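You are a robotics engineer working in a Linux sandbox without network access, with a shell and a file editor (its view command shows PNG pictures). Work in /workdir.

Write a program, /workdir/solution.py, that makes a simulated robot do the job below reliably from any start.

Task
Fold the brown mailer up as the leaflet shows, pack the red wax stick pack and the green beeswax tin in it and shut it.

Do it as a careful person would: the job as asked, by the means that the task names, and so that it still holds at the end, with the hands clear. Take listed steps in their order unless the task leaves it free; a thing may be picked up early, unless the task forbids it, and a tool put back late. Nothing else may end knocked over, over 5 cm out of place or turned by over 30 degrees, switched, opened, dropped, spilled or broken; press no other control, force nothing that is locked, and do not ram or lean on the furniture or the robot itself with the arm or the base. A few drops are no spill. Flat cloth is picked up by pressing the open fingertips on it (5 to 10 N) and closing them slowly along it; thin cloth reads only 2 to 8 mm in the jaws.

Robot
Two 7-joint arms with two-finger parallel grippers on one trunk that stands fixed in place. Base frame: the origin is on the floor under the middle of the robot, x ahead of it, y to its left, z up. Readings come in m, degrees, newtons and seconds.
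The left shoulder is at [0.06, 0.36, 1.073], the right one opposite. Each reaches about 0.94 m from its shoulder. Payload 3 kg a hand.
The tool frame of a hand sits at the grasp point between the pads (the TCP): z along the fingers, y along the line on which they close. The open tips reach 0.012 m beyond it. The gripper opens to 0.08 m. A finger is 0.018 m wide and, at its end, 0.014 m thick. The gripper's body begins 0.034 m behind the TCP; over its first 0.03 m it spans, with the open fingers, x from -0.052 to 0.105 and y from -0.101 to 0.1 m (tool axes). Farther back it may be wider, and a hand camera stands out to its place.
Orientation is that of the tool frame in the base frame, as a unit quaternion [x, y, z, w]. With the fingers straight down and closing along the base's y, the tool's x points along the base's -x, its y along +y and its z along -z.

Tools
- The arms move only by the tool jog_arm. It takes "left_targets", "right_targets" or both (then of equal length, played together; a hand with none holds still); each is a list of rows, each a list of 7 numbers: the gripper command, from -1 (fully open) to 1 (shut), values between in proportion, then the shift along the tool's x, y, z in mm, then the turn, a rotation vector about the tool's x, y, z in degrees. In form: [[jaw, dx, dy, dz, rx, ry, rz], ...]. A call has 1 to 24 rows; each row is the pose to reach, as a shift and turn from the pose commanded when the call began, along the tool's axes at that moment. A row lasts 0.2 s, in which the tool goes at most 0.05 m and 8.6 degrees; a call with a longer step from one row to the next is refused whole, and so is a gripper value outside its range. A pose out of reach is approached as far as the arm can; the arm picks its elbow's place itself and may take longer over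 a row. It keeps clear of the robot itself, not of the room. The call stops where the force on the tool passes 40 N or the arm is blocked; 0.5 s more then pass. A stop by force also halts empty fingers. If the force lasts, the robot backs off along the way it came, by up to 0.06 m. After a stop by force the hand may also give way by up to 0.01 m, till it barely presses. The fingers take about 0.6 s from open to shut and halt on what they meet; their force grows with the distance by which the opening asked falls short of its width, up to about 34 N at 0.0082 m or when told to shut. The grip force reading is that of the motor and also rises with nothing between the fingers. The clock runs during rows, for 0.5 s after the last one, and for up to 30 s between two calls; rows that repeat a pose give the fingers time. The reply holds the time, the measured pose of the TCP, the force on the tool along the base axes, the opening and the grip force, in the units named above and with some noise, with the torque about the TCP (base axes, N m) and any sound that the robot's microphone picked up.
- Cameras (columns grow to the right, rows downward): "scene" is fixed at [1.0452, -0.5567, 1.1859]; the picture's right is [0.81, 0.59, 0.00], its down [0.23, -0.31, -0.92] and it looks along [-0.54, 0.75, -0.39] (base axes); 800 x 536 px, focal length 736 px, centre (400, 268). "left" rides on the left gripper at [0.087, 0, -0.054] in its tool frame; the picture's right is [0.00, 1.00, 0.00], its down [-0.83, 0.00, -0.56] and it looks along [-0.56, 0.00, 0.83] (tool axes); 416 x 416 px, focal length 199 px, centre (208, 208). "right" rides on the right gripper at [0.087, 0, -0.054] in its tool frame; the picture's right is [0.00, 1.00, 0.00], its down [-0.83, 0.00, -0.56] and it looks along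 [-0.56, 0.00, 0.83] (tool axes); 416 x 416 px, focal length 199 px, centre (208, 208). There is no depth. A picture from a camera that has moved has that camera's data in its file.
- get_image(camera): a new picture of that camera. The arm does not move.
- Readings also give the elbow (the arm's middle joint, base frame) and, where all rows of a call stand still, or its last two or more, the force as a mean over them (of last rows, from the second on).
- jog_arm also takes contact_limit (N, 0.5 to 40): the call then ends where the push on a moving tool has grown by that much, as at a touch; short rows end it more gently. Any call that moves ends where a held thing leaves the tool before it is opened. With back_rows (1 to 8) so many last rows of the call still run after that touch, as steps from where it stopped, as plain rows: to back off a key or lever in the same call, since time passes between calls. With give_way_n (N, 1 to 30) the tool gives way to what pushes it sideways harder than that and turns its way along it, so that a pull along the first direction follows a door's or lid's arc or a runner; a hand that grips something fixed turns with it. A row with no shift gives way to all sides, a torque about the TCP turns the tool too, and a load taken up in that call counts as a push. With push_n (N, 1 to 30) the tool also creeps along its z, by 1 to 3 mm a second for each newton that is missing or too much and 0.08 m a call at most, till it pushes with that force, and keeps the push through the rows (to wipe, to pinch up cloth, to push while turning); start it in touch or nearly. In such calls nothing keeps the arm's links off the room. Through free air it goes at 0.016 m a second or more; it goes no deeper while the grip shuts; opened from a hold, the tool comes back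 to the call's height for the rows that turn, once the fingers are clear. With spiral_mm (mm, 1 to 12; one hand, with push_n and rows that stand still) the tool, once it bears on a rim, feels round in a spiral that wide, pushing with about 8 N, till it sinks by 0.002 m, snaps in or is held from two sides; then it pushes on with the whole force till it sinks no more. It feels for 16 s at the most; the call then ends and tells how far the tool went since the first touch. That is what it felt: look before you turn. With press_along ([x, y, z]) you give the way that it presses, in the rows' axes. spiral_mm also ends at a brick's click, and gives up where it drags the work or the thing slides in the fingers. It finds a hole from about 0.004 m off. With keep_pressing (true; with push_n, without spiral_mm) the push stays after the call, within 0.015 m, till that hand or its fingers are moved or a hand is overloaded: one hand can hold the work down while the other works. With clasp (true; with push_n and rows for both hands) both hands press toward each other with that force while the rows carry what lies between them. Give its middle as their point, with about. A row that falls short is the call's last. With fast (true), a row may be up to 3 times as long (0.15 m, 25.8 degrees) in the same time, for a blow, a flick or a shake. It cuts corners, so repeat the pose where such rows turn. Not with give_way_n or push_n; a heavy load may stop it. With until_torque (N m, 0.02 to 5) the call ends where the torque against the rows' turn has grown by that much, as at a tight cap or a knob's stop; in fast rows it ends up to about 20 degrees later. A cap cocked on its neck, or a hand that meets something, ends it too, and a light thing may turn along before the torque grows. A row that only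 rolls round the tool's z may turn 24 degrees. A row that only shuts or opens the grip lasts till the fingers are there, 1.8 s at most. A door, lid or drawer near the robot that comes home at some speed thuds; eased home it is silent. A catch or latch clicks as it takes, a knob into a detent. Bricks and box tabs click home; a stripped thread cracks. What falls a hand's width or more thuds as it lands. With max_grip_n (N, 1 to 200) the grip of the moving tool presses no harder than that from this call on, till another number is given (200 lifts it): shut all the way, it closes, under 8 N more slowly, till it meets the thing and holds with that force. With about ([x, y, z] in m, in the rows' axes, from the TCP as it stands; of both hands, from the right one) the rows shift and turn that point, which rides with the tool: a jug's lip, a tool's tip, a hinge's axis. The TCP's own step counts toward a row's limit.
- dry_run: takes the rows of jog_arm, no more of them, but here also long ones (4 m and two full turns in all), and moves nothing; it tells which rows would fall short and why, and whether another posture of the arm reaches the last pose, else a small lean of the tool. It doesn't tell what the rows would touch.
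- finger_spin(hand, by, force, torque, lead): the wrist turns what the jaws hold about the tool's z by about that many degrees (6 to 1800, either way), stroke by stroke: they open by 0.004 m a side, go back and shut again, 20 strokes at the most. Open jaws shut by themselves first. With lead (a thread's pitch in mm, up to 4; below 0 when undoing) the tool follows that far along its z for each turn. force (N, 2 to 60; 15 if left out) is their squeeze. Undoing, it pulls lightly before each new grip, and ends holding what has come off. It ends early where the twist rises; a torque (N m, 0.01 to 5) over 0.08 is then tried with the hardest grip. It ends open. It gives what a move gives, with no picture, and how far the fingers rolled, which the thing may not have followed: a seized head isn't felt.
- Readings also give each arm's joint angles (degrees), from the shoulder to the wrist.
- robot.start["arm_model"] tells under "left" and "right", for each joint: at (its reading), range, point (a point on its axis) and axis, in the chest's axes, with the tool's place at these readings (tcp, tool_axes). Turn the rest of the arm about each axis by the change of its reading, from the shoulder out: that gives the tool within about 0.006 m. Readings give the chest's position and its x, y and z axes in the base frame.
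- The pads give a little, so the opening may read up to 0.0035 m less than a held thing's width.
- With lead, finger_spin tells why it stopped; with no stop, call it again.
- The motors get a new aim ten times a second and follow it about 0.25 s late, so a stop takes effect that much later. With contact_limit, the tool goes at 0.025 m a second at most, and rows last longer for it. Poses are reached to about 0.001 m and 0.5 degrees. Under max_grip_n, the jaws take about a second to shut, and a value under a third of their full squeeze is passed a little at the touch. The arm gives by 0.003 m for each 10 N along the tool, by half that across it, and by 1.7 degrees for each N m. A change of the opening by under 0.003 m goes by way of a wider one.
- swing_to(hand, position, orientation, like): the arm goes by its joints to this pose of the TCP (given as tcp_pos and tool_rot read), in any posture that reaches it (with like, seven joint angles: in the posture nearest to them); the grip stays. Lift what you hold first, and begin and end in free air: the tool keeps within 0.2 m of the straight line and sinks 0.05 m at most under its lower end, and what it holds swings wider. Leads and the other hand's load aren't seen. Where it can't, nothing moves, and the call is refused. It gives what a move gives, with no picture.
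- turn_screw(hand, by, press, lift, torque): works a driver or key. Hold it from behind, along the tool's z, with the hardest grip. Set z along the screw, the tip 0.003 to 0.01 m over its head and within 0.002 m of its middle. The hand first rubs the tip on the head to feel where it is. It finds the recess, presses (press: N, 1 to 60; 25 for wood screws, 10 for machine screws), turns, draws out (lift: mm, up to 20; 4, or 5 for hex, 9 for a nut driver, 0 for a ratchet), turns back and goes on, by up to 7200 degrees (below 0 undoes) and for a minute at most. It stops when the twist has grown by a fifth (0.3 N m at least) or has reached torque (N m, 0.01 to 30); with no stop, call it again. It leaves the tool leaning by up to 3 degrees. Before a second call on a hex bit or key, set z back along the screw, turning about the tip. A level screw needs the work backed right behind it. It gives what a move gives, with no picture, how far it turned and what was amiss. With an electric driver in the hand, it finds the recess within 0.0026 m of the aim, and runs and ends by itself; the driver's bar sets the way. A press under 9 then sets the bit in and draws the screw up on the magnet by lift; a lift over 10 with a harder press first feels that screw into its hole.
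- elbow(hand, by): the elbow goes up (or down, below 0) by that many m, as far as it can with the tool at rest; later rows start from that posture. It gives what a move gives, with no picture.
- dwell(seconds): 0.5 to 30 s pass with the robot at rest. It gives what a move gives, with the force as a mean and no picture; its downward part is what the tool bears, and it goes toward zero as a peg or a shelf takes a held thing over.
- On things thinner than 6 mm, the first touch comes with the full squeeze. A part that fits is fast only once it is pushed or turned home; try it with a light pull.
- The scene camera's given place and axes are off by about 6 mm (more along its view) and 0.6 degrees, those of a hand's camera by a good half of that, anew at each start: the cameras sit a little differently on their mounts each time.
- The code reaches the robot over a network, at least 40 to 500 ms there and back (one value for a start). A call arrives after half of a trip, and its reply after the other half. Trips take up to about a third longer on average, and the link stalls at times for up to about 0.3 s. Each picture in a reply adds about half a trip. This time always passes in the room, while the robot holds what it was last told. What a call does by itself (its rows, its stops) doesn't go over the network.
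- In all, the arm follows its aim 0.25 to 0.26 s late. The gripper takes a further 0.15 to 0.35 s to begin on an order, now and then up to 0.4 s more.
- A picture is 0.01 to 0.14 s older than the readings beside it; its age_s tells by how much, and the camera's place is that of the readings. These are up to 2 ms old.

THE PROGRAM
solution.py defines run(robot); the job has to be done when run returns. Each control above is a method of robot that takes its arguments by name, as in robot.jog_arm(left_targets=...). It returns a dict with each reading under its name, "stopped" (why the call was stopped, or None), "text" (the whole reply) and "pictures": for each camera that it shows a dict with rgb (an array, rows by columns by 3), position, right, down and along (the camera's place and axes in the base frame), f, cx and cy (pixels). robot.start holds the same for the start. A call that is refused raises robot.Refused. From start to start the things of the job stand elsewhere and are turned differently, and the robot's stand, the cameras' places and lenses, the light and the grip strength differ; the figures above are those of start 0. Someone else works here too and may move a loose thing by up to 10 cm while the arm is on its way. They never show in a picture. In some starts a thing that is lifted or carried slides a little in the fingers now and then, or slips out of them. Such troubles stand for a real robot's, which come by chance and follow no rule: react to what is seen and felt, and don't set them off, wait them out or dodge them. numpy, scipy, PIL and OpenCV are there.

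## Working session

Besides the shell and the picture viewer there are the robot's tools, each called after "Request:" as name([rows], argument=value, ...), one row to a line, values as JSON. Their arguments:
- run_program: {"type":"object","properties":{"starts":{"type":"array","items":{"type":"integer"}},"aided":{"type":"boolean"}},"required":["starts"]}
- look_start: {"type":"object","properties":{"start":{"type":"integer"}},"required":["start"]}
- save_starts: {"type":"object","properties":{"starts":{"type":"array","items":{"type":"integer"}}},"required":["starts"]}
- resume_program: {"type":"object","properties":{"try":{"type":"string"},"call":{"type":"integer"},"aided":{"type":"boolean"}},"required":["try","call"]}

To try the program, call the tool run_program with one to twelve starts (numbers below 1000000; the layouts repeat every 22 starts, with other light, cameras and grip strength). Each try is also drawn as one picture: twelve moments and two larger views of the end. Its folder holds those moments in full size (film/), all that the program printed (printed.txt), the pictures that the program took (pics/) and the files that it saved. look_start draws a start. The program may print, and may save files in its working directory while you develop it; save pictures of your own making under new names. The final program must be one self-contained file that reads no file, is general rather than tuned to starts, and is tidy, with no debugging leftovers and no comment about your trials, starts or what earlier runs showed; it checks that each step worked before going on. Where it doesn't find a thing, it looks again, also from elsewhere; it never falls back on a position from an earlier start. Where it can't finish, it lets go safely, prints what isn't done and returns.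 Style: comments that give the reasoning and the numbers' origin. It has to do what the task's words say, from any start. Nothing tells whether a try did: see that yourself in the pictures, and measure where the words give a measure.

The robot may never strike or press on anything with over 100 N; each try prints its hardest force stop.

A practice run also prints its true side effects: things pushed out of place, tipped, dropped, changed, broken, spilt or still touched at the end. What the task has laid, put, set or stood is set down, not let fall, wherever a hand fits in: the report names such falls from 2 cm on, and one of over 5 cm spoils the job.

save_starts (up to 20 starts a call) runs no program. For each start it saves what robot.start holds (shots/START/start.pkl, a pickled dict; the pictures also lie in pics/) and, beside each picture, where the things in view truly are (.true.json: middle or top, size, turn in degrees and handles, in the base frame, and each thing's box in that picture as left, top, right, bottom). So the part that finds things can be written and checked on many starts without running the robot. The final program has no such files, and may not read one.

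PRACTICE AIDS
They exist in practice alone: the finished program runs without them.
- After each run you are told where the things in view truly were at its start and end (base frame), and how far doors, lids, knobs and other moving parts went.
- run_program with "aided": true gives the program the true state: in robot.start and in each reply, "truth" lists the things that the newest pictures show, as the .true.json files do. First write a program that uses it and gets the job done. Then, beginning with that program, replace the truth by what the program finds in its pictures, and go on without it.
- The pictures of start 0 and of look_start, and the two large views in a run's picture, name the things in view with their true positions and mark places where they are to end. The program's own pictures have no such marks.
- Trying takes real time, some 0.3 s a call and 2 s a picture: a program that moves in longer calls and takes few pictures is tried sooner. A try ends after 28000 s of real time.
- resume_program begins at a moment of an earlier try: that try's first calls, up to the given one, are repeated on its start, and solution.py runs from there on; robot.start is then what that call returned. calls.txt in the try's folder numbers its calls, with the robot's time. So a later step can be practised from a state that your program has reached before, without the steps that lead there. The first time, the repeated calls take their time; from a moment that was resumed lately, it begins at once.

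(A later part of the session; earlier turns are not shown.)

```bash
cd /workdir; sed -n 1,330p src/e_steps.py
```

```text
from d_robot import *  #DEV


# ---------------------------------------------------------------------------------------------
# Hand poses at the mailer
# ---------------------------------------------------------------------------------------------

def facing(B, p, lean=0, cam=-1, edge=0):
    """A hand that closes along X, leans toward +Y and has its camera toward cam * Y.

    p is the middle between the tips or, with edge, their edge on the side edge * Y."""
    R = axes((0, -sd(lean), -cd(lean)), (0, cam, 0))
    return B @ T(A(p, float) - R[:, 0] * 9 * edge * cam, R)


def outward(B, m, x, y, z, lean=0):
    """A hand on side m that closes along X and leans outward, its camera to the front."""
    return B @ T((m * x, y, z), axes((-m * sd(lean), 0, -cd(lean)), (0, -1, 0)))


def from_side(B, m, x, y, z, lean=62):
    """A hand that comes in low from side m and closes along Y, its camera on top."""
    return B @ T((m * x, y, z), axes((-m * sd(lean), 0, -cd(lean)), (0, 0, 1)))


def on_flap(B, m, x, y, z):
    """A hand over the side flap m that leans away from the box, to leave room for the other."""
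    return facing(B @ T(R=rot_z(-90 * m)), (-m * y, x, z), 20, 1, 1)


def on_wall(hinge, out, r, a):
    """(y, z) on the outer face of a panel that lay toward out * Y, r from its crease, raised by a."""
    return hinge + out * (r * cd(a) + CARD / 2 * sd(a)), CARD / 2 + r * sd(a) - CARD / 2 * cd(a)


def before_front(B, x, r, a, lean):
    return facing(B, (x, *on_wall(-51.5, -1, r, a)), -lean, -1, 1)


def behind_back(B, r, a, lean, cam=1):
    return facing(B, (0, *on_wall(51.5, 1, r, a)), lean, cam, -1)


# ---------------------------------------------------------------------------------------------
# Holding down and lifting a flat panel
# ---------------------------------------------------------------------------------------------

def bear_on(g, h, touching, newtons=24):
    """Come down on the card slowly enough not to jolt, and press."""
    g.move({h: up(touching, -2)}, step=1.2, hold=2)
    g.press(h, newtons)


def hold_flap(g, B, h, m):
    g.move({h: on_flap(B, m, 168, 0, CARD + 7)}, opening=64)
    bear_on(g, h, on_flap(B, m, 168, 0, CARD), 25)


def brace(g, h, way):
    """Lean the holding hand 2.6 mm (6 N) against the push to come, so that the blank can't slide."""
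    g.nudge(h, 2.6 * way, step=1, hold=1)
    g.press(h, 23)


def let_go(g, h, z=100):
    g.move({h: [up(g.cmd[h], d) for d in (2, 5, 10, z)]})


def toggle(g, h, edge, way, arc, away, far=6):
    """Raise a flat panel by its end: no finger gets under it, but friction on the cut edge lifts it.

    edge: the tip against the panel's end on the table; way: along the panel toward its crease;
    arc(d): the rising path of a tip that is aimed d beyond the end. Gives that d."""
    def at(z, back):
        return T((0, 0, z) - back * way) @ edge

    for _ in range(3):
        g.move({h: at(7, far)}, step=20)
        g.move({h: at(3, far)}, step=1.5)
        g.move({h: at(3, 5)}, step=6)
        g.settle(h, at(.7, 3.5))
        g.press(h, 11, way, 2.3, 8, travel=16)
        d = (g.cmd[h] - edge)[:3, 3] @ way + 2 if g.real else 4.5
        g.st(f'squeeze {d:.1f}')  #DEV
        g.move({h: arc(d)[:3]}, step=2)
        g.move({h: arc(d)[3:]}, step=8, hold=1)
        g.st('toggled')  #DEV
        if not g.real or np.linalg.norm(g.force(h)) > 2:  # the crease pushes back on the finger
            return d
        g.move({h: away}, step=15)
    raise Amiss('a panel would not rise')


# ---------------------------------------------------------------------------------------------
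# Front and back wall. A crease rests at 0.58 of its largest bend, or up to 17 degrees below.
# P is the hand that folds and H the one that holds.
# ---------------------------------------------------------------------------------------------

def start_front(g, B, P):
    """Bend the front wall to 134, so that it rests at about 75."""
    H, x = other(P), 45 if P == 'right' else -45

    def hold(z, y=16):
        return facing(B, (0, y, z), 20, 1, 1)

    def edge(y, z):
        return facing(B, (0, y, z), 0, -1, 1)

    def push(r, a, lean=0, x=0):
        return before_front(B, x, r, a, lean)

    g.enter({P: edge(-140, 150), H: hold(150, 60)})
    g.move({H: [hold(40), hold(9)], P: [edge(-125, 40), edge(-118, 7)]}, opening={H: 60, P: 40})
    bear_on(g, H, hold(CARD), 20)
    brace(g, H, -B[:3, 1])
    r = 60 - toggle(g, P, edge(-111.5, 0), B[:3, 1], lambda d: [push(60 - d, a) for a in (2, 5, 10, 20, 30, 38)],
                    [push(75, 40), push(75, 10)])
    # Bent to 51 it stays open by 20, enough to come at its face from below.
    g.move({P: [push(r, 45), push(r + 1, 51), push(r + 3, 51), push(62, 49), push(70, 40, 5), push(70, 15, 20, x), push(64, 11, 20, x)]}, step=12)
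    g.st('let go')  #DEV
    g.move({P: [push(*p, x) for p in ((57, 13, 20), (54, 22, 20), (52, 35, 22), (50, 50, 26), (47, 65, 28))]}, step=6)
    g.move({P: [push(45, a, 28, x) for a in (80, 95, 110, 125, 134)]}, step=10, hold=6)
    g.st('134')  #DEV
    g.move({P: [push(45, a, 28, x) for a in (120, 105, 90, 75, 58)]}, step=12)
    g.move({P: [push(70, 52, 20, x), facing(B, (0, -120, 130), -10)], H: [hold(20), hold(130, 110)]})


def start_back(g, B, P):
    """Hold the back wall down and lift the base off it by the front crease.

    Lifting the far end instead would bend the lid's crease, which is the weaker."""
    H = other(P)

    def hold(z):
        return facing(B, (0, 106, z), 28, 1, 1)

    def lift(r, a, lean):
        return facing(B, (0, *on_wall(51.5, -1, r, a)), -lean, 1, 1)

    g.enter({P: facing(B, (0, -120, 150), 0, 1), H: hold(130)})
    g.move({H: [hold(40), hold(9)], P: [facing(B, (0, -100, z), 0, 1, 1) for z in (70, 10)]}, opening={H: 60, P: 40})
    bear_on(g, H, hold(CARD), 20)
    brace(g, H, -B[:3, 1])
    r = 104.5 - toggle(g, P, facing(B, (0, -53, 0), 0, 1, 1), B[:3, 1],
                       lambda d: [lift(104.5 - d, a, 0) for a in (1.5, 3, 6, 12, 20)] + [lift(104.5 - d, 30, 4)],
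                       [lift(150, 25, 0), lift(152, 4, 0)], far=46)
    g.move({P: [lift(r + d, a, lean) for d, a, lean in ((0, 40, 8), (0, 50, 12), (1, 60, 16), (1, 68, 18), (1, 78, 20))]}, step=10)
    g.dwell(4)
    g.st('78')  #DEV
    g.move({P: [lift(r + 3, 60, 20), lift(r + 5, 45, 20), lift(125, 38, 15)]}, step=12)
    g.move({H: [hold(15), facing(B, (0, 160, 90), 15, 1, 1), facing(B, (0, 170, 220), 0, 1, 1)],
            P: [lift(160, 38, 10), facing(B, (0, -120, 170), 0, 1), facing(B, (0, -120, 220), 0, 1)]}, step=25)


def on_raised_flap(B, m, a, z=0):
    """The holding hand on side flap m while the base is raised by a about the back crease."""
    y, height = on_wall(51.5, -1, 87, a)
    return on_flap(B, m, 185, y + 42, height + CARD + z)


def raise_back(g, B, P, m, cam):
    """Press the base flat again, which raises the lid's end, and push that over to 126."""
    H = other(P)

    def at_tuck(a, lean, out=0):
        # The finger's face, 22 mm above its tip, meets the end of the tuck flap, 214.5 from the crease.
        return facing(B, (0, 51.5 + 214.5 * cd(a) + out - 22 * sd(lean), 214.5 * sd(a) - 22 * cd(lean)), lean, cam, -1)

    g.enter({H: on_raised_flap(B, m, 50, 140), P: facing(B, (0, 200, 240), 0, cam)})
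    g.move({H: on_raised_flap(B, m, 50, 10), P: g.cmd[P]}, opening={H: 56, P: 0})
    g.move({H: [on_raised_flap(B, m, a) for a in (45, 35, 25, 15, 5)]}, step=8)
    bear_on(g, H, on_raised_flap(B, m, 0))
    g.st('side')  #DEV
    g.move({P: [up(at_tuck(33, 5, 24), 60), at_tuck(33, 10, 20)]}, step=30)
    g.move({P: [at_tuck(*p) for p in ((35, 24), (45, 25), (55, 25), (65, 20), (78, 15), (90, 12))]
            + [behind_back(B, 190, *p, cam) for p in ((102, 8), (115, 2), (133, -4))]}, step=18)
    g.dwell(3)
    g.st('126')  #DEV
    g.move({P: [behind_back(B, 195, *p, cam) for p in ((110, 6), (92, 16), (75, 25), (58, 30))] + [facing(B, (0, 205, 235), 0, cam)]}, step=30)
    let_go(g, H)


def crease_back(g, B, P, m):
    """Press the back wall over to about 149, so that it rests at 87."""
    H = other(P)
    g.enter({P: facing(B, (0, 205, 235), 0, 1), H: on_raised_flap(B, m, 0, 100)})
    g.move({H: on_raised_flap(B, m, 0, 7), P: g.cmd[P]}, opening={H: 56, P: 0})
    bear_on(g, H, on_raised_flap(B, m, 0))
    g.move({P: [facing(B, (0, y, z), lean, 1) for y, z, lean in ((207, 125, 0), (170, 82, 24), (125, 47, 45))]}, step=25)
    g.move({P: [behind_back(B, 50, *p) for p in ((80, 45), (95, 36), (110, 25), (128, 18))]}, step=10)
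    g.move({P: behind_back(B, 50, 141, 12)}, step=3, hold=1)
    g.press(P, 16, B[:3, :3] @ (0, -sd(146), cd(146)), 2, 4, 1.5, travel=20)
    g.dwell(5)
    g.st('152')  #DEV
    g.move({P: [behind_back(B, 50, *p) for p in ((140, 14), (130, 18), (110, 28), (90, 40), (75, 45))]}, step=8, hold=2)
    g.move({P: [facing(B, (0, y, z), lean, 1) for y, z, lean in ((120, 80, 35), (150, 160, 15), (150, 270, 0))]})
    let_go(g, H)


def crease_front(g, B, P, m):
    """Press the front wall over to about 149, so that it rests at 87."""
    def push(r, a, lean=28):
        return before_front(B, m * 20, r, a, lean)

    g.enter({P: facing(B, (m * 20, -140, 130), 0, -1, 1), other(P): on_flap(B, -m, 168, 0, 130)})
    hold_flap(g, B, other(P), -m)
    g.move({P: [push(85, 30, 20), push(52, 35, 24)] + [push(45, a) for a in (50, 65, 80, 95, 110, 128)]}, step=12, opening=40)
    g.move({P: push(45, 141)}, step=3, hold=1)
    g.press(P, 17, B[:3, :3] @ (0, sd(146), cd(146)), 2, 4, 1.5, travel=20)
    g.dwell(5)
    g.st('152')  #DEV
    g.move({P: [push(45, a) for a in (140, 130, 115, 100, 85, 66)]}, step=8)
    g.move({P: facing(B, (m * 60, -120, 110), -10)})
    let_go(g, other(P))


# ---------------------------------------------------------------------------------------------
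# Ears and side walls
# ---------------------------------------------------------------------------------------------

def one_finger(B, m, end, p, lean, yaw):
    """The open hand on side m, turned by yaw from closing along X; p is the tip that works at this end."""
    R = rot_z(m * yaw) @ axes((0, sd(lean), -cd(lean)), (0, -1, 0))
    return B @ T((A(p, float) + 47 * end * A([cd(yaw), sd(yaw), 0])) * (m, 1, 1), R)


def on_ear(B, m, end, a):
    """A fingertip on the outer face of the front (end = -1) or back ear, folded by a.

    It stays low: a higher push would tip the wall and dig the ear's corner into the flap. It rises
    a little before 96, where that corner crosses the slot in the base."""
    if end > 0:
        r, z, lean, yaw = np.interp(a, (55, 100, 140), (46, 41, 38)), 18, 28, np.clip(85 - 1.1 * a, 0, 85)
    else:
        r, z, lean, yaw = np.interp(a, (55, 100, 140), (44, 38, 36)), 19, np.interp(a, (100, 160), (28, 5)), 90
    n, z = A([sd(a), end * cd(a)]), z + np.interp(a, (65, 100), (-1, 2))
    depth = CARD / 2 + 7 * abs(n @ (cd(yaw), sd(yaw))) + 9 * cd(lean) * abs(n @ (-sd(yaw), cd(yaw)))
    return one_finger(B, m, end, (*((85, end * 51.5) + r * A([cd(a), -end * sd(a)]) + n * depth), z), lean, yaw)


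def fold_ear(g, B, P, m, end):
    """Sweep an ear in to 165."""
    way_in = (180, 90, 125, 18), (165, 100, 70, 24), (145, 108, 30, 28), (125, 106, 19, 28)
    way_in = [one_finger(B, m, end, (x, end * y, z), lean, 88) for x, y, z, lean in way_in]
    g.enter({P: way_in[0], other(P): on_flap(B, -m, 168, 0, 130)})
    hold_flap(g, B, other(P), -m)
    g.move({P: way_in[1:]}, opening=80, step=30)
    g.move({P: [on_ear(B, m, end, a) for a in range(-10, 81, 15)]}, step=10)
    g.st('80')  #DEV
    g.move({P: [on_ear(B, m, end, a) for a in (*range(95, 160, 15), 165)]}, step=6, contact_limit=8)
    g.dwell(2)
    g.st('165')  #DEV
    g.move({P: [on_ear(B, m, end, a) for a in (150, 135, 120, 105, 90)]}, step=8)
    g.move({P: [one_finger(B, m, end, p, lean, 45 - 45 * end) for p, lean in (((125, end * 12, 30), 28), ((175, -20, 95), 15))]}, step=25)
    let_go(g, other(P))


def square_walls(g, B, P, m):
    """Push both walls up to 87. The side walls latch only between them if they don't lean inward."""
    def at_lid(y, z):
        return facing(B, (m * 25, y, z), -8, -1, -1)

    g.enter({P: facing(B, (m * 60, -95, 110), -15), other(P): on_flap(B, -m, 168, 0, 130)})
    hold_flap(g, B, other(P), -m)
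    g.move({P: before_front(B, m * 35, 50, 62, 15)}, opening=40)
    g.move({P: [before_front(B, m * 35, r, a, 15) for r, a in ((48, 80), (46, 87))]}, step=3, hold=2)
    g.st('front up')  #DEV
    g.move({P: before_front(B, m * 35, 46, 78, 15)}, step=3)
    g.move({P: [facing(B, (m * 35, -80, 90), -15), facing(B, (m * 25, -20, 240), -8), at_lid(135, 240), at_lid(135, 185)]})
    g.move({P: [at_lid(85, 195), at_lid(56, 195)]}, step=8, hold=2)
    g.st('back up')  #DEV
    g.move({P: at_lid(80, 195)}, step=6)
    g.move({P: at_lid(85, 245)})
    let_go(g, other(P))


ROLLING = 44  # opening of the hand that rolls a side wall over


def astride(B, m, z, lean):
    """The outer finger's inner corner on the upright outer wall, at height z."""
    return outward(B, m, 91 - ROLLING / 2 * cd(lean), -22, z + ROLLING / 2 * sd(lean), lean)


def lift_by_inner_wall(g, B, h, m):
    """If the inner wall has stood up and left the outer one flat, pinch it and draw that up to 75."""
    x = m * apply(inv(g.box.pose) @ g.box.slabs()['inner', m][0], (0, 42, 0))[0]
    g.move({h: [outward(B, m, x, -22, z) for z in (110, 70)]}, opening=ROLLING)
    g.move({h: outward(B, m, x, -22, 36)}, step=8)
    g.move({h: outward(B, m, 156, -22, 36)}, step=4)
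    g.move({h: g.cmd[h]}, opening=0, max_grip_n=15)
    g.st('pinched')  #DEV
    g.move({h: [outward(B, m, 88.3 + 67.8 * cd(a), -22, 36 + 67.8 * sd(a)) for a in range(15, 76, 15)]}, step=6, hold=4)
    g.st('lifted')  #DEV
    g.move({h: g.cmd[h]}, opening=ROLLING, max_grip_n=200)
    g.move({h: outward(B, m, 125, -22, 135)}, step=10)
    g.st('freed')  #DEV


def roll_side(g, B, P, m, second):
    """Raise a side flap, roll its inner wall over the ears and press it into its slot.

    The other hand holds the far flap or, for the second side, the finished wall."""
    H, rise = other(P), 3 if second else 13  # the first side lifts the box a little as it rolls

    def tip(x, z, lean=0):
        # The inner finger's edge at (x, z).
        return outward(B, m, x + (ROLLING / 2 + 14) * cd(lean), -22, z - (ROLLING / 2 + 14) * sd(lean), lean)

    def arc(d, angles=(2, 5, 10, 20, 32, 45)):
        # The 6.7 mm strip turns about half as far as the inner wall.
        return [tip(149.4 + 6.7 * cd(a / 2) + (57.9 - d) * cd(a) + .8 * sd(a), 1.5 + 6.7 * sd(a / 2) + (57.9 - d) * sd(a) - .8 * cd(a))
                for a in angles]

    def on_top(z):
        return outward(B, -m, 85 + 47, -22, z)

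    g.enter({P: tip(220, 140), H: on_top(130) if second else on_flap(B, -m, 168, 0, 130)})
    if second:
        g.move({H: on_top(71)}, opening=80, step=20)
        bear_on(g, H, on_top(64.5), 25)
    else:
        hold_flap(g, B, H, -m)
    if g.real and g.box['outer', m] > 25:
        # The wall is half rolled already: come down outside it and push it up.
        g.move({P: [T(x * m * B[:3, 0]) @ astride(B, m, z, 30) for x, z in ((85, 95), (70, 50), (45, 44), (0, 42))]}, opening=ROLLING, step=8)
    else:
        raised = g.box['top', m] + g.box['inner', m] if g.real else 0
        if raised > 62:
            lift_by_inner_wall(g, B, P, m)
```

```bash
cd /workdir; sed -n 330,640p src/e_steps.py
```

```text
            lift_by_inner_wall(g, B, P, m)
            g.move({P: [tip(205, 135), tip(195, 50, 22), tip(163, 50, 28)]}, step=15)
        else:
            g.move({P: tip(223, 30)}, opening=ROLLING)
            g.nudge(H, 2.6 * m * B[:3, 0], step=1)
            if raised < 25:
                d = toggle(g, P, tip(214, 0), -m * B[:3, 0], arc, [tip(215, 50), tip(225, 30)])
                g.move({P: arc(d, (58, 70))}, step=8, hold=1)
                g.move({P: [tip(182, 62), tip(205, 55), tip(222, 30)]}, step=15)
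            # Now the end stands off the table: get under it, and wipe up and over with the finger's side.
            g.move({P: [tip(219, 4), tip(213, 4), tip(207, 13, 5), tip(195, 24, 12), tip(178, 33, 18), tip(163, 41, 22)]}, step=8)
        g.move({P: [tip(x, z + k * rise, lean) for x, z, k, lean in ((151, 54, .4, 25), (136, 73, .8, 28), (116, 85, 1, 30), (90, 87, .8, 30))]}, step=10)
        g.st('3/4')  #DEV
        g.move({P: [tip(62, 80 + .3 * rise, 30), astride(B, m, 42, 30)]}, step=8)
    g.st('level')  #DEV
    g.move({H: [up(g.cmd[H], 6), T(-50 * m * B[:3, 0]) @ up(g.cmd[H], 50)]}, step=25)
    g.move({P: [astride(B, m, 37, 20), astride(B, m, 34, 8), astride(B, m, 33, 0)]}, step=4, turn=3)
    g.st('down')  #DEV
    if g.real:
        latch(g, B, P, m)
    g.move({P: astride(B, m, 100, 0)}, step=25)


def latch(g, B, h, m):
    """Pinch the double wall shut, which puts its tab over the slot, and press it home with the palm."""
    clicks = g.clicks
    for opening in (8.8, 8, 9.6, 7):  # the wall is 9.7 thick; the opening decides where the tab lands
        # The inner tip has to stay on the inner wall's face: on its end it would jam and tip the box.
        g.move({h: g.cmd[h]}, opening=30, hold=4, max_grip_n=200)
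        g.move({h: astride(B, m, 29, 0)}, opening=20, step=2, hold=4)
        g.move({h: astride(B, m, 25, 0)}, step=2)
        g.move({h: g.cmd[h]}, opening=opening, hold=5)
        g.st(f'pinch {g.width(h):.1f}')  #DEV
        if opening == 8.8 > g.width(h):
            break  # the wall is not between the fingers
        if g.width(h) < 13:
            g.move({h: astride(B, m, 19, 0)}, step=2, hold=2)
            for newtons in (16, 21, 25, 28, 30, 30, 30, 30):
                # Give way to side forces, which would jam the tab.
                F = g.force(h)
                g.nudge(h, (*F[:2] / 2.6, -min(3, (newtons - F[2]) / 3)), step=1.5, hold=2)
                g.st(f'bear {g.width(h):.1f} c{g.clicks - clicks}')  #DEV
                if g.clicks > clicks and newtons > 25:
                    break
            g.move({h: astride(B, m, 22, 0)}, step=3, hold=1)
        g.move({h: g.cmd[h]}, opening=30, hold=2)
        if g.clicks > clicks:
            return
        g.move({h: astride(B, m, 31, 0)}, step=3)
    g.move({h: g.cmd[h]}, opening=80, hold=2)  # else the inner wall springs open and hooks the finger


# ---------------------------------------------------------------------------------------------
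# Wings and lid
# ---------------------------------------------------------------------------------------------

def fold_wing(g, B, P, m):
    """Push a wing round to the front of the upright lid and pinch it flat there; it rests at 100."""
    H = other(P)

    def at(x, y, z=108):
        return from_side(B, m, x, y, z)

    def push(a, r):
        return at(81.2 + r * cd(a) + 1.5 * sd(a), 85.5 - r * sd(a) + 1.5 * cd(a))

    def hold(z):
        return facing(B, (-m * 42, -51.5, z))

    g.enter({P: at(175, 90, 150), H: facing(B, (-m * 42, -60, 130))})
    g.move({H: hold(68)}, opening=60)
    bear_on(g, H, hold(61.5), 25)
    g.move({P: [at(150, 97, 120), at(116, 95)]}, opening=40, step=20)
    g.move({P: [push(a, 35) for a in (0, 15, 30, 45)]}, step=5)
    g.move({P: [push(60, 38), push(75, 41), push(90, 43), at(66, 43), at(48, 47)]}, step=7)
    g.move({P: at(48, 48)}, opening=8, hold=3, max_grip_n=200)
    g.dwell(4)
    g.st('pinched')  #DEV
    g.move({P: g.cmd[P]}, opening=40)
    g.move({P: [at(66, 44), at(95, 44), at(130, 30, 130)]}, step=12)
    let_go(g, H, 70)


def across(B, m, y, z, lean=0):
    """A hand that closes along Y and leans to the front, its camera toward side m."""
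    return B @ T((m * 20, y, z), axes((0, sd(lean), -cd(lean)), (m, 0, 0)))


def on_ridge(B, m, lid, tuck, lean):
    """Fingers 32 apart astride the crease between lid and tuck flap, one tip on each."""
    n = A([(cd(a), sd(a)) for a in (lid, lid + tuck)])
    ridge = 51.5 - 99.7 * sd(lid), 62.3 + 99.7 * cd(lid)
    return across(B, m, *(ridge + np.linalg.solve(n, CARD / 2 + 16 * (n @ (cd(lean), sd(lean))) * (-1, 1))), lean)


def shut_lid(g, B, P, m):
    """Tip the tuck flap forward by its edge, steer it in behind the front wall and press the lid down."""
    H = other(P)

    def hold(z):
        return from_side(B, -m, 86.5 - 9 * cd(68), -10, z + 9 * sd(68), 68)

    def on_rim(a, dz=0):
        # The front finger follows the flap's edge from where it was seen to its arc about the crease.
        return across(B, m, 90.5 - 54 * sd(a) + 1.5 * cd(a) + seen * max(0, 1 - a / 20), 162 + 54 * cd(a) + 1.5 * sd(a) + dz)

    begun = g.real and g.box['tuck'] > 45  # by an attempt that was broken off
    seen = (inv(g.box.pose) @ g.box.slabs()['tuck'][0] @ (0, 54, 0, 1))[1] - 51.5 if g.real and not begun else 0
    # Bent to 120, the flap's edge passes inside the front wall's top while the lid is at 60.
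    stops = (8, 112, 0), (20, 112, 3), (35, 115, 10), (50, 119, 18), (60, 120, 22), (68, 114, 22)
    g.enter({P: on_rim(0, 40), H: hold(110)})
    g.move({H: hold(71), P: on_rim(0, 40 if begun else 7)}, opening={H: 46, P: 32 if begun else 66}, step=20)
    bear_on(g, H, hold(64.5), 22)
    if begun:
        stops = [p for p in stops if p[0] > g.box['lid'] - 8]
        g.move({P: up(on_ridge(B, m, *stops[0]), 50) if stops else across(B, m, -40, 170)})
    else:
        g.move({P: on_rim(0, -1)}, step=1.2, hold=1)
        g.st('on rim')  #DEV
        g.move({P: [on_rim(a, -1) for a in (10, 20, 30, 40)]}, step=3)
        g.st('40')  #DEV
        g.move({P: [on_rim(a) for a in (50, 62, 75, 90)] + [across(B, m, 41, 152)]}, step=6, hold=1)
        g.move({P: g.cmd[P]}, opening=32)
        g.st('closed')  #DEV
    for p in stops:
        g.move({P: on_ridge(B, m, *p)}, step=6)
        g.fault(p)  #DEV
    g.st('68')  #DEV
    g.move({P: g.cmd[P]}, opening=44)
    g.move({P: across(B, m, -40, 90, 5)}, step=5)
    g.move({P: across(B, m, -40, 70)}, step=4)
    g.move({P: across(B, m, -40, 63)}, step=1.5, hold=1)
    g.press(P, 12, most=2)
    g.dwell(4)
    g.st('pressed')  #DEV
    # The flap has pushed the front wall out a little on its way in: ease that upright again.
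    g.move({P: [across(B, m, -40, 75), across(B, m, -105, 75), across(B, m, -105, 48)]}, step=20)
    g.move({P: across(B, m, -88, 48)}, step=2, hold=2)
    g.st('tidied')  #DEV
    g.move({P: [across(B, m, -100, 48), across(B, m, -100, 130)]}, step=20)
    g.move({H: [up(g.cmd[H], 8), from_side(B, -m, 140, -10, 130, 68)]})


# ---------------------------------------------------------------------------------------------
# Moving the mailer from B to B2
# ---------------------------------------------------------------------------------------------

def course(B, B2, bow, t):
    """The mailer's pose at the share t of its way, which bulges by the vector bow."""
    return T(bow * sd(180 * t)) @ lerp(B, B2, t)


def slide_blank(g, B, B2, bow, P, turns, sense):
    """Take the flat blank along between two shut hands, set in opposite corners of ear and side flap."""
    def both(F, z, slack):
        poses = {}
        for h, m, turn in zip((P, other(P)), (-1, 1), turns):
            half = A([14, 9] if turn % 180 else [9, 14])  # of the two shut tips
            corner = (A([132, 53]) + half + slack) * (m, m * sense)
            poses[h] = F @ T((*corner, z), axes(DOWN, (cd(turn), sd(turn), 0)))
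        return poses

    g.enter(both(B, 110, 9))
    g.move(both(B, 8, 9), opening=0, step=25)
    g.move(both(B, 3, 9), step=1.5)
    for h, pose in both(B, 1.3, 9).items():
        g.settle(h, pose)
    low = {h: (g.cmd[h] - pose)[2, 3] for h, pose in both(B, 1.3, 9).items()}
    for t in np.linspace(0, 1, int(max(gap(B, B2) / A([22, 8]))) + 2):
        g.move({h: up(pose, low[h]) for h, pose in both(course(B, B2, bow, t), 1.3, .8).items()}, step=2.5, hold=1)
        g.st('slide')  #DEV
        for h in HANDS if g.real else ():  # keep the tips between the table and the card's top
            low[h] += .7 * (TABLE + 1.3 - g.pose(h)[2, 3])
    g.move(both(B2, 3, 6), step=3)
    g.move(both(B2, 110, 9))


def pinch_and_drag(g, h, grasp, clear, B, B2, bow):
    """grasp and clear are the hand's poses on a wall and off it, in the mailer's frame."""
    g.enter({h: up(B @ clear, 60)})
    g.move({h: [B @ clear, B @ grasp]}, opening=36, step=25)
    g.move({h: g.cmd[h]}, opening=0, max_grip_n=20)
    g.move({h: [up(course(B, B2, bow, t) @ grasp, 1) for t in np.linspace(0, 1, 7)] + [B2 @ grasp]}, step=8, turn=3, hold=1)
    g.st('dragged')  #DEV
    g.move({h: g.cmd[h]}, opening=36, max_grip_n=200)
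    g.move({h: [B2 @ clear, up(B2 @ clear, 60)]}, step=25)


def drag_by_front(g, B, B2, bow, h, m, a):
    """Pinch the front wall, which stands at the angle a, beside its notch."""
    grasp, clear = (T((25, -51.5 - r * cd(a), 1.5 + r * sd(a)), axes((0, cd(a), -sd(a)), (m, 0, 0))) for r in (40, 80))
    pinch_and_drag(g, h, grasp, clear, B, B2, bow)


def drag_by_side(g, B, B2, bow, h, m):
    pinch_and_drag(g, h, *(outward(np.eye(4), m, 85, -15, z) for z in (38, 80)), B, B2, bow)


# ---------------------------------------------------------------------------------------------
# The goods
# ---------------------------------------------------------------------------------------------

GRIP_HEIGHT = 6  # of the fingertips over a good's underside
LEAN = 32        # of a hand that has to reach far


def offset_on(good, lean):
    """Where along it the pack is gripped: 8 mm off its middle, so that the hand clears the lid with
    the pack right at the back, or, from afar, near its end."""
    return 0 if good.colour == 'green' else -15 if lean else 8


def over(M, turn, offset, z, lean=0):
    """A hand over the good that lies at M, turned about it and shifted toward its own camera.

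    It reaches farther if it leans away from that camera."""
    return M @ T(R=rot_z(turn)) @ T((offset + 8 * sd(lean), 0, GRIP_HEIGHT + z + 2 * sd(lean)), axes((sd(lean), 0, -cd(lean)), (1, 0, 0)))


def in_hand(g):
    """The good that is held, placed relative to where it was gripped."""
    good = copy.copy(g.held)
    good.state, good.ground = {}, g.pose(g.grasp[0]) @ g.grasp[1]
    return good


def out_of_hand(g):
    """Note that the good has left the hand; it will be sought under it."""
    g.held.put_at(in_hand(g).pose)
    g.held = None


def grip(g, M, good, h, turn, offset, lean=0):
    g.enter({h: over(M, turn, offset, 110, lean)})
    g.move({h: over(M, turn, offset, 34, lean)}, opening=good.width + 22)
    g.look()
    g.move({h: over(M, turn, offset, 22, lean)})
    g.move({h: over(M, turn, offset, 0, lean)}, step=4, hold=1, contact_limit=8)
    g.move({h: g.cmd[h]}, opening=0, max_grip_n=20)
    if g.real:
        g.held, g.grasp = good, (h, inv(over(np.eye(4), turn, offset, 0, lean)))
        check_grip(g, h)


def check_grip(g, h):
    g.real and g.st(f'grip {g.width(h):.1f}')  #DEV
    if g.real and abs(g.width(h) + 1 - g.held.width) > 4:  # the pads give about 1 mm
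        out_of_hand(g)
        raise Amiss('the hand has no hold on it')


def release(g, h, opening):
    g.move({h: g.cmd[h]}, opening=opening, hold=2, max_grip_n=200)
    if g.real:
        out_of_hand(g)


def set_aside(g, M, M2, good, h, turn, lean, height):
    """Carry a good from M to M2, no higher over the table than the things in between ask for."""
    offset = offset_on(good, lean)
    grip(g, M, good, h, turn, offset, lean)
    g.move({h: [over(F, turn, offset, z, lean) for F, z in ((M, height), (M2, height), (M2, 12))]}, step=20)
    with contextlib.suppress(Amiss):  # if it has slid in the fingers, it meets the table early
        g.move({h: over(M2, turn, offset, 0, lean)}, step=2, hold=1, contact_limit=6)
    check_grip(g, h)
    release(g, h, good.width + 20)
    g.move({h: over(M2, turn, offset, 110, lean)})


def pick_up(g, M, good, h, turn):
    offset = offset_on(good, 0)
    grip(g, M, good, h, turn, offset)
    g.move({h: [over(M, turn, offset, z) for z in (9, 100)]}, step=25)
    check_grip(g, h)


def lay_in(g, B, good, h, m, shift):
    """Lay the pack from front to back on side m, or the tin beside it.

    The palm keeps the tips 17 mm or more over the table, and the tin's finger has to end above the
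    pack, so the goods are let go about 1 cm over the floor. shift makes up for where the good sits
    in the hand."""
    x, z, lean = (34, 17, -10) if good.colour == 'red' else (-21, 22.5, 0)

    def at(dz):
        return outward(B, m, x, -6 + shift[0], z + dz, lean)

    g.enter({h: at(110)})
    check_grip(g, h)
    g.move({h: at(70)}, step=25)
    try:
        g.move({h: at(0)}, step=6, hold=1, contact_limit=6)
    except Amiss:
        # Low in the box it has met the floor or the other good, and may stay there.
        if g.pose(h)[2, 3] > at(20)[2, 3] or g.width(h) < good.width - 5:
            raise
    g.st('down')  #DEV
    release(g, h, good.width + 7.5)
    g.move({h: [at(70), at(110)]}, step=20)
```

```bash
cd /workdir; cat src/d_robot.py
```

```text
from c_sight import *  #DEV


# ---------------------------------------------------------------------------------------------
# The robot
# ---------------------------------------------------------------------------------------------

TIP = T((0, 0, 12))  # the fingertips' end, from the TCP
SHOULDER = {'left': A([60, 360, 1073]), 'right': A([60, -360, 1073])}
DOWN = A([0., 0., -1.])
# Rows of Arm.balls: 6 fingers, 14 gripper body, then its box, camera, stalk and grip, the wrist, the links.
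FINGERS, OWN_CAMERA, LINKS = 6, [21, 22], 23
# The forked forearm as spheres: mm to the side of the wrist, mm back from it, radius.
FOREARM = A([(0, 0, 52), (40, 0, 52), (80, 0, 50), (85, 60, 40), (70, 120, 40), (30, 180, 52), (0, 240, 60), (0, 310, 60)])
# A resting hand waits in front of its shoulder, with its camera on the table's middle.
REST = {h: T((405, 345 * s, 1010), axes(DOWN, (-cd(55), s * sd(55), 0))) for h, s in zip(HANDS, (1, -1))}


def with_rest(poses):
    """Add the hands without work. One rests higher and farther out while the other works on its side."""
    def rest(h, s):
        crowded = other(h) in poses and s * poses[other(h)][1, 3] > 130
        return T((10, 150 * s, 100)) @ REST[h] if crowded else REST[h]

    return {h: poses[h] if h in poses else rest(h, s) for h, s in zip(HANDS, (1, -1))}


@functools.cache
def hand_balls(opening, side):
    """Spheres that cover a hand and its wrist, in the frame of its fingertips."""
    balls = [(0, s * (opening / 2 + y), -d, r) for s in (-1, 1) for y, d, r in ((7, 9, 9), (9, 23, 10), (13, 37, 13))]
    balls += [(0, y, -d, r) for y in np.linspace(-77, 77, 7) for d, r in ((68, 23), (96, 28))]
    balls += [(-36, 0, -76, 22), (88, 0, -82, 22), (55, 0, -100, 16), (0, 68 * side, -145, 24)]
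    balls += [(0, 0, -d, 46) for d in (150, 185, 220, 256)]
    return A(balls, float)


class Arm:
    """Kinematics of one arm, from the model that the robot gives at the start. q may be a stack of joint sets."""

    def __init__(self, start, hand):
        model = start['arm_model'][hand]
        chest = T(A(start['chest position']) * 1000, A(start['chest axes']).T)
        self.side = 1 if hand == 'left' else -1
        self.at, self.range = A(model['at']), A(model['range'])
        self.range[3, 1] = 163  # bent further, the forearm comes too near the upper arm
        self.tool = chest @ T(A(model['tcp']) * 1000, axes(model['tool_axes'][2], model['tool_axes'][0])) @ TIP
        axis, point = unit(A(model['axis']) @ chest[:3, :3].T), apply(chest, A(model['point']) * 1000)
        self.lines = np.stack([np.c_[axis, np.zeros(7)], np.c_[point, np.ones(7)]], -1)
        self.twist = A([T(np.cross(p, a), np.cross(np.eye(3), a)) for a, p in zip(axis, point)])
        self.twist[:, 3, 3] = 0

    def forward(self, q):
        """The hand's pose, and each joint's axis and a point on it."""
        d = np.radians(q - self.at)[..., None, None]
        F = np.eye(4) + np.sin(d) * self.twist + (1 - np.cos(d)) * (self.twist @ self.twist)
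        for i in range(1, 7):
            F[..., i, :, :] = F[..., i - 1, :, :] @ F[..., i, :, :]
        placed = F[..., :3, :] @ self.lines
        return F[..., 6, :, :] @ self.tool, placed[..., 0], placed[..., 1]

    def jacobian(self, M, axis, point):
        return np.concatenate([cross(axis, M[..., None, :3, 3] - point) / 1000, .3 * axis], -1)

    def inverse(self, q, goal):
        """The joints near q that reach goal, and the miss in mm (a radian counts as 300)."""
        for _ in range(7):
            M, axis, point = self.forward(q)
            D = goal[..., :3, :3] @ M[..., :3, :3].swapaxes(-1, -2)
            turn = D[..., [2, 0, 1], [1, 2, 0]] - D[..., [1, 2, 0], [2, 0, 1]]
            miss = np.concatenate([(goal - M)[..., :3, 3] / 1000, .15 * turn], -1)
            if np.abs(miss).max() < 3e-4:
                break
            J = self.jacobian(M, axis, point)
            dq = np.degrees(J @ np.linalg.solve(J.swapaxes(-1, -2) @ J + 1e-4 * np.eye(6), miss[..., None]))[..., 0]
            q = np.clip(q + dq / np.maximum(1, np.abs(dq).max(-1, keepdims=True) / 15), *self.range.T)
        return q, np.linalg.norm(miss, axis=-1) * 1000

    def follow(self, q, goal):
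        """The joints after a straight move to goal, and the worst miss on the way."""
        M, worst = self.forward(q)[0], 0
        n = int(max(gap(M, goal) / A([50, 12]))) + 1
        for k in range(n):
            q, miss = self.inverse(q, lerp(M, goal, (k + 1) / n))
            worst = max(worst, miss)
        return q, worst

    def elbow_out(self, q):
        """How far the elbow is swung outward about the line from the shoulder to the wrist."""
        point = self.forward(q)[2]
        line, elbow = unit(point[..., 4, :] - point[..., 0, :]), point[..., 3, :] - point[..., 0, :]
        out = unit(cross(line, DOWN))
        return np.degrees(np.arctan2(self.side * (elbow * out).sum(-1), (elbow * cross(line, out)).sum(-1)))

    def postures(self, goal):
        """Joint sets that reach goal, with the elbow swung outward by 10 to 85 degrees."""
        q = A([-25., 40, 55, 115, -30, 65, -45])  # hand down over the table, far from all limits
        q, _ = self.follow(q, T(goal[:3, 3], axes(goal[:3, 2], self.forward(q)[0][:3, 0])))
        q[6] = -45
        start, swings, q = self.forward(q)[0], A([40, 55, 25, 70, 10, 85]), np.tile(q, (6, 1))
        for _ in range(12):
            # Along the joint motion that leaves the hand at rest.
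            idle = np.linalg.svd(self.jacobian(*self.forward(q)))[0][..., -1]
            now = self.elbow_out(q)
            rate = (self.elbow_out(q + .1 * idle) - now) / .1
            q, _ = self.inverse(np.clip(q + idle * np.clip((swings - now) / rate, -14, 14)[:, None], *self.range.T), start)
        x, y, _ = (goal[:3, 0] @ self.forward(q)[0][:, :3, :3]).T
        q[:, 6] = wrap(q[:, 6] - self.side * np.degrees(np.arctan2(y, x)) + 45) - 45
        # The shoulder reaches the same place with its second joint bent the other way.
        q = np.vstack([q, q * (1, -1, 1, 1, 1, 1, 1) - 180 * np.sign(q) * (1, 0, 1, 0, 0, 0, 0)])
        q, miss = self.inverse(q, goal)
        return q[(miss < 1) & (self.margin(q) > 3)]

    def margin(self, q):
        return np.minimum(q - self.range[:, 0], self.range[:, 1] - q).min(-1)

    def balls(self, q, opening):
        """Spheres that cover the arm from the elbow on."""
        M, axis, point = self.forward(q)
        hand = hand_balls(opening, self.side)
        elbow, wrist, along, fork = point[..., 3:4, :], point[..., 4:5, :], axis[..., 4:5, :], -self.side * axis[..., 5:6, :]
        along = along * np.sign((along * (wrist - elbow)).sum(-1, keepdims=True))
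        centres = np.concatenate([hand[:, :3] @ M[..., :3, :3].swapaxes(-1, -2) + M[..., None, :3, 3],
                                  wrist + FOREARM[:, :1] * fork - FOREARM[:, 1:2] * along,
                                  (wrist + M[..., None, :3, 3] - 219 * M[..., None, :3, 2]) / 2, elbow], -2)
        radii = np.concatenate([hand[:, 3], FOREARM[:, 2], (50, 75)])
        return np.concatenate([centres, np.broadcast_to(radii[:, None], (*centres.shape[:-1], 1))], -1)


def in_sight(camera, balls):
    """The arms' spheres that may stand in a camera's way, with more for the upper arms and the elbows' caps."""
    upper = [np.linspace((*SHOULDER[h], 80), (*balls[h][-1, :3], 115), 4) for h in HANDS]
    return np.vstack([np.delete(balls[h], OWN_CAMERA if h == camera else [], 0) for h in HANDS] + upper)


class Rig:
    """The robot, moved by poses in the base frame, and what it knows of its surroundings."""
    real = True

    def __init__(self, robot):
        self.robot, self.last = robot, dict(robot.start)
        self.arms = {h: Arm(robot.start, h) for h in HANDS}
        self.cameras = Cameras()
        self.cmd = {h: self.pose(h) for h in HANDS}
        self.open = {h: 80 for h in HANDS}
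        self.box, self.goods = Mailer('the mailer'), make_goods()
        self.held = None    # the good that a hand carries
        self.grasp = None   # that hand, and the good's pose in its frame
        self.table = None   # pose of the table top's middle
        self.fixed = []     # blocks round the leaflet and the furniture
        self.postures = []  # the joints in which the coming step may begin, best first
        self.arrived = None  # checks, before the hands touch it, that the thing is still where it was seen
        self.clicks = 0
        self.berth = 4      # that a folding hand gives the goods; it grows whenever a hand has met something

    def take(self, reply):
        self.last = {k: v for k, v in self.last.items() if 'mean' not in k} | reply
        self.clicks += bool(re.search('heard:.*click', reply['text']))
        return reply

    def pose(self, h):
        return T(A(self.last[h + '_tcp_pos']) * 1000, Rotation.from_quat(self.last[h + '_tool_rot']).as_matrix()) @ TIP

    def joints(self, h):
        return A(self.last[h + '_joint angles'])

    def width(self, h):
        return self.last[h + '_gripper_width'] * 1000

    def force(self, h):
        return A(self.last.get(h + '_mean force', self.last[h + '_ft_force']))

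    def balls(self, h):
        return self.arms[h].balls(self.joints(h), self.width(h))

    def dwell(self, seconds):
        self.take(self.robot.dwell(seconds=seconds))

    def view(self, name, picture=None):
        picture = picture or self.take(self.robot.get_image(camera=name))['pictures'][name]
        return View(self.cameras[name], picture, in_sight(name, {h: self.balls(h) for h in HANDS}))

    def jog(self, rows, **options):
        """One call of jog_arm through these poses; gives why it stopped early, if it did."""
        for h, poses in rows.items():
            jaw = float(np.clip(1 - self.open[h] / 40, -1, 1))
            steps = [TIP @ inv(self.cmd[h]) @ M @ inv(TIP) for M in poses]
            options[h + '_targets'] = [[jaw, *D[:3, 3].tolist(), *Rotation.from_matrix(D[:3, :3]).as_rotvec(degrees=True).tolist()]
                                       for D in steps]
        stopped = self.take(self.robot.jog_arm(**options))['stopped']
        self.cmd.update({h: poses[-1] for h, poses in rows.items()})
        if stopped:
            # After a stop the robot counts from where the hands really are.
            both = 'passed its limit' in stopped or 'left the tool' in stopped
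            self.cmd.update({h: self.pose(h) for h in (HANDS if both else rows)})
        for h in rows:
            # The arm gives by up to 0.5 mm a newton; a wider gap means that it can't follow.
            if (gap(self.cmd[h], self.pose(h)) > A([8, 3]) + np.linalg.norm(self.force(h)) * A([.5, .1])).any():
                self.st(f'held back {A(gap(self.cmd[h], self.pose(h)))} {self.joints(h)}')  #DEV
                self.cmd[h], stopped = self.pose(h), 'a hand is held back'
        return stopped

    def move(self, paths, step=40, turn=8, opening=None, hold=0, **options):
        """Take each hand through its poses, at most step mm and turn degrees a row, then hold some rows."""
        rows = rows_of(self, paths, opening, step, turn)
        rows += [rows[-1]] * hold
        done = jolts = 0
        while done < len(rows):
            left = len(rows) - done
            batch, before = rows[done:done + (left if left <= 24 else min(24, left - 4))], dict(self.cmd)
            stopped = self.jog({h: [row[h] for row in batch] for h in paths}, **options)
            if not stopped:
                done += len(batch)
                continue
            row = re.search(r'row (\d+)', stopped)
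            good = int(row[1]) - 1 if row else len(batch) - 1
            done += good
            if 'passed its limit' in stopped:  # a brief jolt, as when a finger sticks and slips
                jolts += 2 if any(h + ' hand' in stopped for h in paths) else 1
            elif 'left the tool' in stopped and self.held is None:  # card that was leaning on a finger has come off it
                jolts += .5
            else:
                raise Amiss(stopped)
            if jolts > 3 or not self.regain(before | (batch[good - 1] if good else {})):
                self.berth = min(self.berth + 3, 10)
                raise Amiss('a hand met something')

    def regain(self, poses):
        """A stop takes the pressure off both hands: bring them back gently."""
        for _ in range(4):
            n = min(24, int(max(gap(self.cmd[h], poses[h])[0] for h in HANDS) / 1.5) + 2)
            stopped = self.jog({h: [lerp(self.cmd[h], poses[h], (k + 1) / n) for k in range(n)] for h in HANDS})
            if not stopped or 'left the tool' not in stopped:
                break
        return not stopped

    def nudge(self, h, shift, **options):
        self.move({h: T(shift) @ self.cmd[h]}, **options)

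    def settle(self, h, goal):
        """Go to goal with the height true to 0.5 mm, which friction in the joints doesn't give at once."""
        self.move({h: goal}, step=1, hold=1)
        for _ in range(3):
            high = self.pose(h)[2, 3] - goal[2, 3]
            if abs(high) < .5:
                break
            self.nudge(h, .8 * high * DOWN, step=.7, hold=1)

    def press(self, h, newtons, way=DOWN, rate=3.5, most=5, step=.7, travel=13):
        """Creep along way until the hand pushes with that force; rate is the stiffness in N/mm."""
        gone = 0
        for _ in range(7):
            lack = newtons + self.force(h) @ way
            if lack < .15 * newtons:
                return
            if gone > travel:
                break
            gone += min(lack / rate, most)
            self.nudge(h, way * min(lack / rate, most), step=step, hold=2)
        if lack > .5 * newtons:
            raise Amiss('there was nothing to press on')

    def swing(self, h, q, goal, cuts=3):
        """Take the joints straight to q. The robot lets a swing sink by 50 and stray by 200, so a wide one is cut up."""
        qs = np.linspace(self.joints(h), q, 9)
        poses = self.arms[h].forward(qs)[0]
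        p = poses[:, :3, 3]
        if not cuts or (p[:, 2].min() > p[[0, -1], 2].min() - 30 and np.linalg.norm(p - np.linspace(p[0], p[-1], 9), axis=1).max() < 150):
            try:
                reply = self.take(self.robot.swing_to(hand=h, position=(apply(goal, -TIP[:3, 3]) / 1000).tolist(), like=q.tolist(),
                                                      orientation=Rotation.from_matrix(goal[:3, :3]).as_quat().tolist()))
            except self.robot.Refused:
                self.note('  swing refused', qs[0], q)  #DEV
                if not cuts:
                    raise Blocked('the robot finds no way there') from None
            else:
                self.cmd[h] = goal if max(gap(goal, self.pose(h))) < 5 else self.pose(h)
                if reply['stopped']:
                    raise Amiss(reply['stopped'])
                return
        self.swing(h, qs[4], poses[4], cuts - 1)
        self.swing(h, q, goal, cuts - 1)

    def room(self, balls):
        """Gap to the table top, the leaflet and the furniture."""
        return min((balls[..., 2] - balls[..., 3]).min() - TABLE, block_gap(self.fixed, balls))

    def route(self, h, goal, q_goal, others):
        """The lowest way up, across and down that is clear.

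        Gives its clearance, the poses above its start and its goal, and the joints at the latter."""
        arm = self.arms[h]
        things = [b for t in (self.box, *self.goods) if t is not self.held for b in t.blocks()]

        def clear(qs):
            balls = arm.balls(A(qs), self.open[h])
            return A([self.room(balls), block_gap(things, balls), clearance(balls, others)])

        def ladder(q, M):
            rungs, least = [(0, q, M)], np.minimum(clear([q]), 30)
            for k, z in enumerate((70, 140, 210, 280)):
                for back in (0, 60):
                    above = T((-back * (k + 1) / 2, 0, z)) @ M
                    p, miss = arm.follow(q, above)
                    if miss < 1 and arm.margin(p) > 3 and (clear(np.linspace(q, p, 5)[1:]) > least - 3).all():
                        rungs.append((z + back, p, above))
                        break
            return rungs

        best = -np.inf,
        ways = itertools.product(ladder(self.joints(h), self.cmd[h]), ladder(q_goal, goal))
        for a, b in sorted(ways, key=lambda way: way[0][0] + way[1][0]):
            least = clear(np.linspace(a[1], b[1], 15)).min()
            if least > best[0] + 2:
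                best = least, a[2], b[2], b[1]
            if least > 35:
                break
        return best

    def enter(self, poses):
        """Bring the hands, one after the other, to where a step begins; a hand without work rests."""
        poses, known = with_rest(poses), {}

        def routes_to(joints, order):
            at = {h: self.joints(h) for h in HANDS}
            for h in order:
                if np.abs(joints[h] - at[h]).max() > 1:
                    key = h, *joints[h], *at[other(h)]
                    if key not in known:
                        others = self.arms[other(h)].balls(at[other(h)], self.open[other(h)])
                        known[key] = self.route(h, poses[h], joints[h], others)
                        if np.abs(joints[other(h)] - at[other(h)]).max() > 1:  # the other arm may still stand at the goal
                            apart = clearance(self.arms[h].balls(joints[h], self.open[h]), others)
                            known[key] = min(known[key][0], apart - 5), *known[key][1:]
                    at[h] = joints[h]
                    yield h, *known[key]

        best, routes = -np.inf, []
        for joints, order in itertools.product(self.postures[:12], (HANDS, HANDS[::-1])):
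            way = list(routes_to(joints, order))
            least = min([r[1] for r in way], default=99)
            if least > best + 3:
                best, routes = least, way
            if best > 20:
                break
        self.note('  routes', [(h, round(d), round(a[2, 3] - self.cmd[h][2, 3]), round(b[2, 3] - poses[h][2, 3])) for h, d, a, b, q in routes])  #DEV
        if best < 0:
            raise Blocked('the way there is not free')
        for h, _, start, end, q in routes:
            if start is not self.cmd[h]:
                self.move({h: start})
            self.swing(h, q, end)
            if self.cmd[h] is not poses[h]:
                self.move({h: poses[h]})
        self.look()

    def look(self):
        if self.arrived:
            self.arrived()


class Blocked(Amiss):
    """The arms can't get from where they are to where the step begins."""


def rows_of(g, paths, opening, step, turn):
    """Cut the hands' paths into rows that they go through together, and note the opening asked."""
    paths = {h: [path] if isinstance(path, np.ndarray) else path for h, path in paths.items()}
    if opening is not None:
        g.open.update(opening if isinstance(opening, dict) else dict.fromkeys(paths, opening))
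    at, rows = g.cmd, []
    for i in range(max(map(len, paths.values()))):
        to = {h: path[min(i, len(path) - 1)] for h, path in paths.items()}
        n = max(1, int(np.ceil(max(max(gap(at[h], to[h]) / A([step, turn])) for h in to) - 1e-6)))
        rows += [{h: lerp(at[h], to[h], (k + 1) / n) for h in to} for k in range(n)]
        at = to
    return rows


# ---------------------------------------------------------------------------------------------
# Rehearsal: every step is first run without the robot, to choose hands, postures and the place
# ---------------------------------------------------------------------------------------------

class Ghost:
    """Stands in for the Rig in a step, and only notes where the hands go and where they press down."""
    real = False

    def __init__(self, g, step, *args):
        self.cmd, self.open = dict(g.cmd), dict(g.open)
        self.working, self.first, self.track, self.pressed = [], {}, [], []
        step(self, *args)

    def enter(self, poses):
        self.working, self.first = list(poses), with_rest(poses)
        self.cmd.update(self.first)
        self.track.append((dict(self.cmd), dict(self.open)))

    def move(self, paths, opening=None, **_):
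        for row in rows_of(self, paths, opening, 50, 15):
            self.cmd.update(row)
            if max(max(gap(row[h], self.track[-1][0][h]) / A([15, 5])) for h in row) > 1 or self.open != self.track[-1][1]:
                self.track.append((dict(self.cmd), dict(self.open)))

    def settle(self, h, goal):
        self.move({h: goal})

    def press(self, h, newtons, way=DOWN, *_, **__):
        if way is DOWN:
            self.pressed += [apply(self.cmd[h], (0, s * (self.open[h] / 2 + 7), 0)) for s in (-1, 1)]

    def nudge(self, *_, **__):
        pass

    def dwell(self, seconds):
        pass

    def look(self):
        pass

    def st(self, *_):  #DEV
        pass  #DEV

    fault = st  #DEV

    def swept(self):
        """Spheres that cover all that the hands pass through."""
        balls = np.vstack([carried(cmd[h], hand_balls(opening[h], 1 if h == 'left' else -1))
                           for cmd, opening in self.track for h in self.working])
        return balls[np.unique(np.round(balls / (8, 8, 8, 1)), axis=0, return_index=True)[1]]


def tracks(g, h, ghost, near):
    """For each posture in which the hand can begin a step: its margin, its joints, its spheres throughout.

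    The margin is the least of: twice the degrees left to a joint's limit, the degrees by which the
    fastest joint stays under 70 between two poses, and the mm between the links and the room or
    the blocks in `near`."""
    arm = g.arms[h]
    direct, miss = arm.follow(g.joints(h), ghost.first[h])
    firsts = [direct] if miss < 1 and gap(g.cmd[h], ghost.first[h])[1] < 50 else []
    if h in ghost.working or not firsts:
        firsts += list(arm.postures(ghost.first[h]))
    if not firsts:
        return []
    q, at, margin, balls = A(firsts), None, np.full(len(firsts), 50.), []
    for cmd, opening in ghost.track:
        if cmd[h] is not at:
            at, before, alive = cmd[h], q.copy(), margin > -15
            if not alive.any():
                return []
            q[alive], miss = arm.inverse(q[alive], at)
            margin[alive] = np.min([margin[alive], 2 * arm.margin(q[alive]) - 4 * (h in ghost.working) - miss, 70 - np.abs(q - before)[alive].max(1)], 0)
            now = arm.balls(q, opening[h])
        balls.append(now)
    return [(min(least, g.room(b[:, LINKS:]) - 5, block_gap(near, b[:, LINKS:]) + 5), first, b)
            for least, first, b in zip(margin, firsts, np.stack(balls, 1)) if least > -15]


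def plans(g, ghost, near=()):
    """Postures for a rehearsed step, best first: (their least margin, the joints of each arm)."""
    found = []
    for left, right in itertools.product(*(sorted(tracks(g, h, ghost, near), key=lambda t: -min(t[0], 30))[:6] for h in HANDS)):
        apart = min(clearance(left[2][:, LINKS:], right[2]), clearance(left[2], right[2][:, LINKS:])) - 10
        margins, joints = (left[0], right[0], apart), dict(zip(HANDS, (left[1], right[1])))
        effort = sum(np.abs(q - g.joints(h))[:3].max() / 40 + abs(g.arms[h].elbow_out(q) - 35) / 20 for h, q in joints.items())
        found.append((min(*margins, 22) + np.minimum(margins, 40).sum() / 10 - effort, min(margins), joints))
    return [f[1:] for f in sorted(found, key=lambda f: -f[0])] or [(-99, None)]


def margin_of(g, near, step, *args):
    return plans(g, Ghost(g, step, *args), near)[0][0]
```

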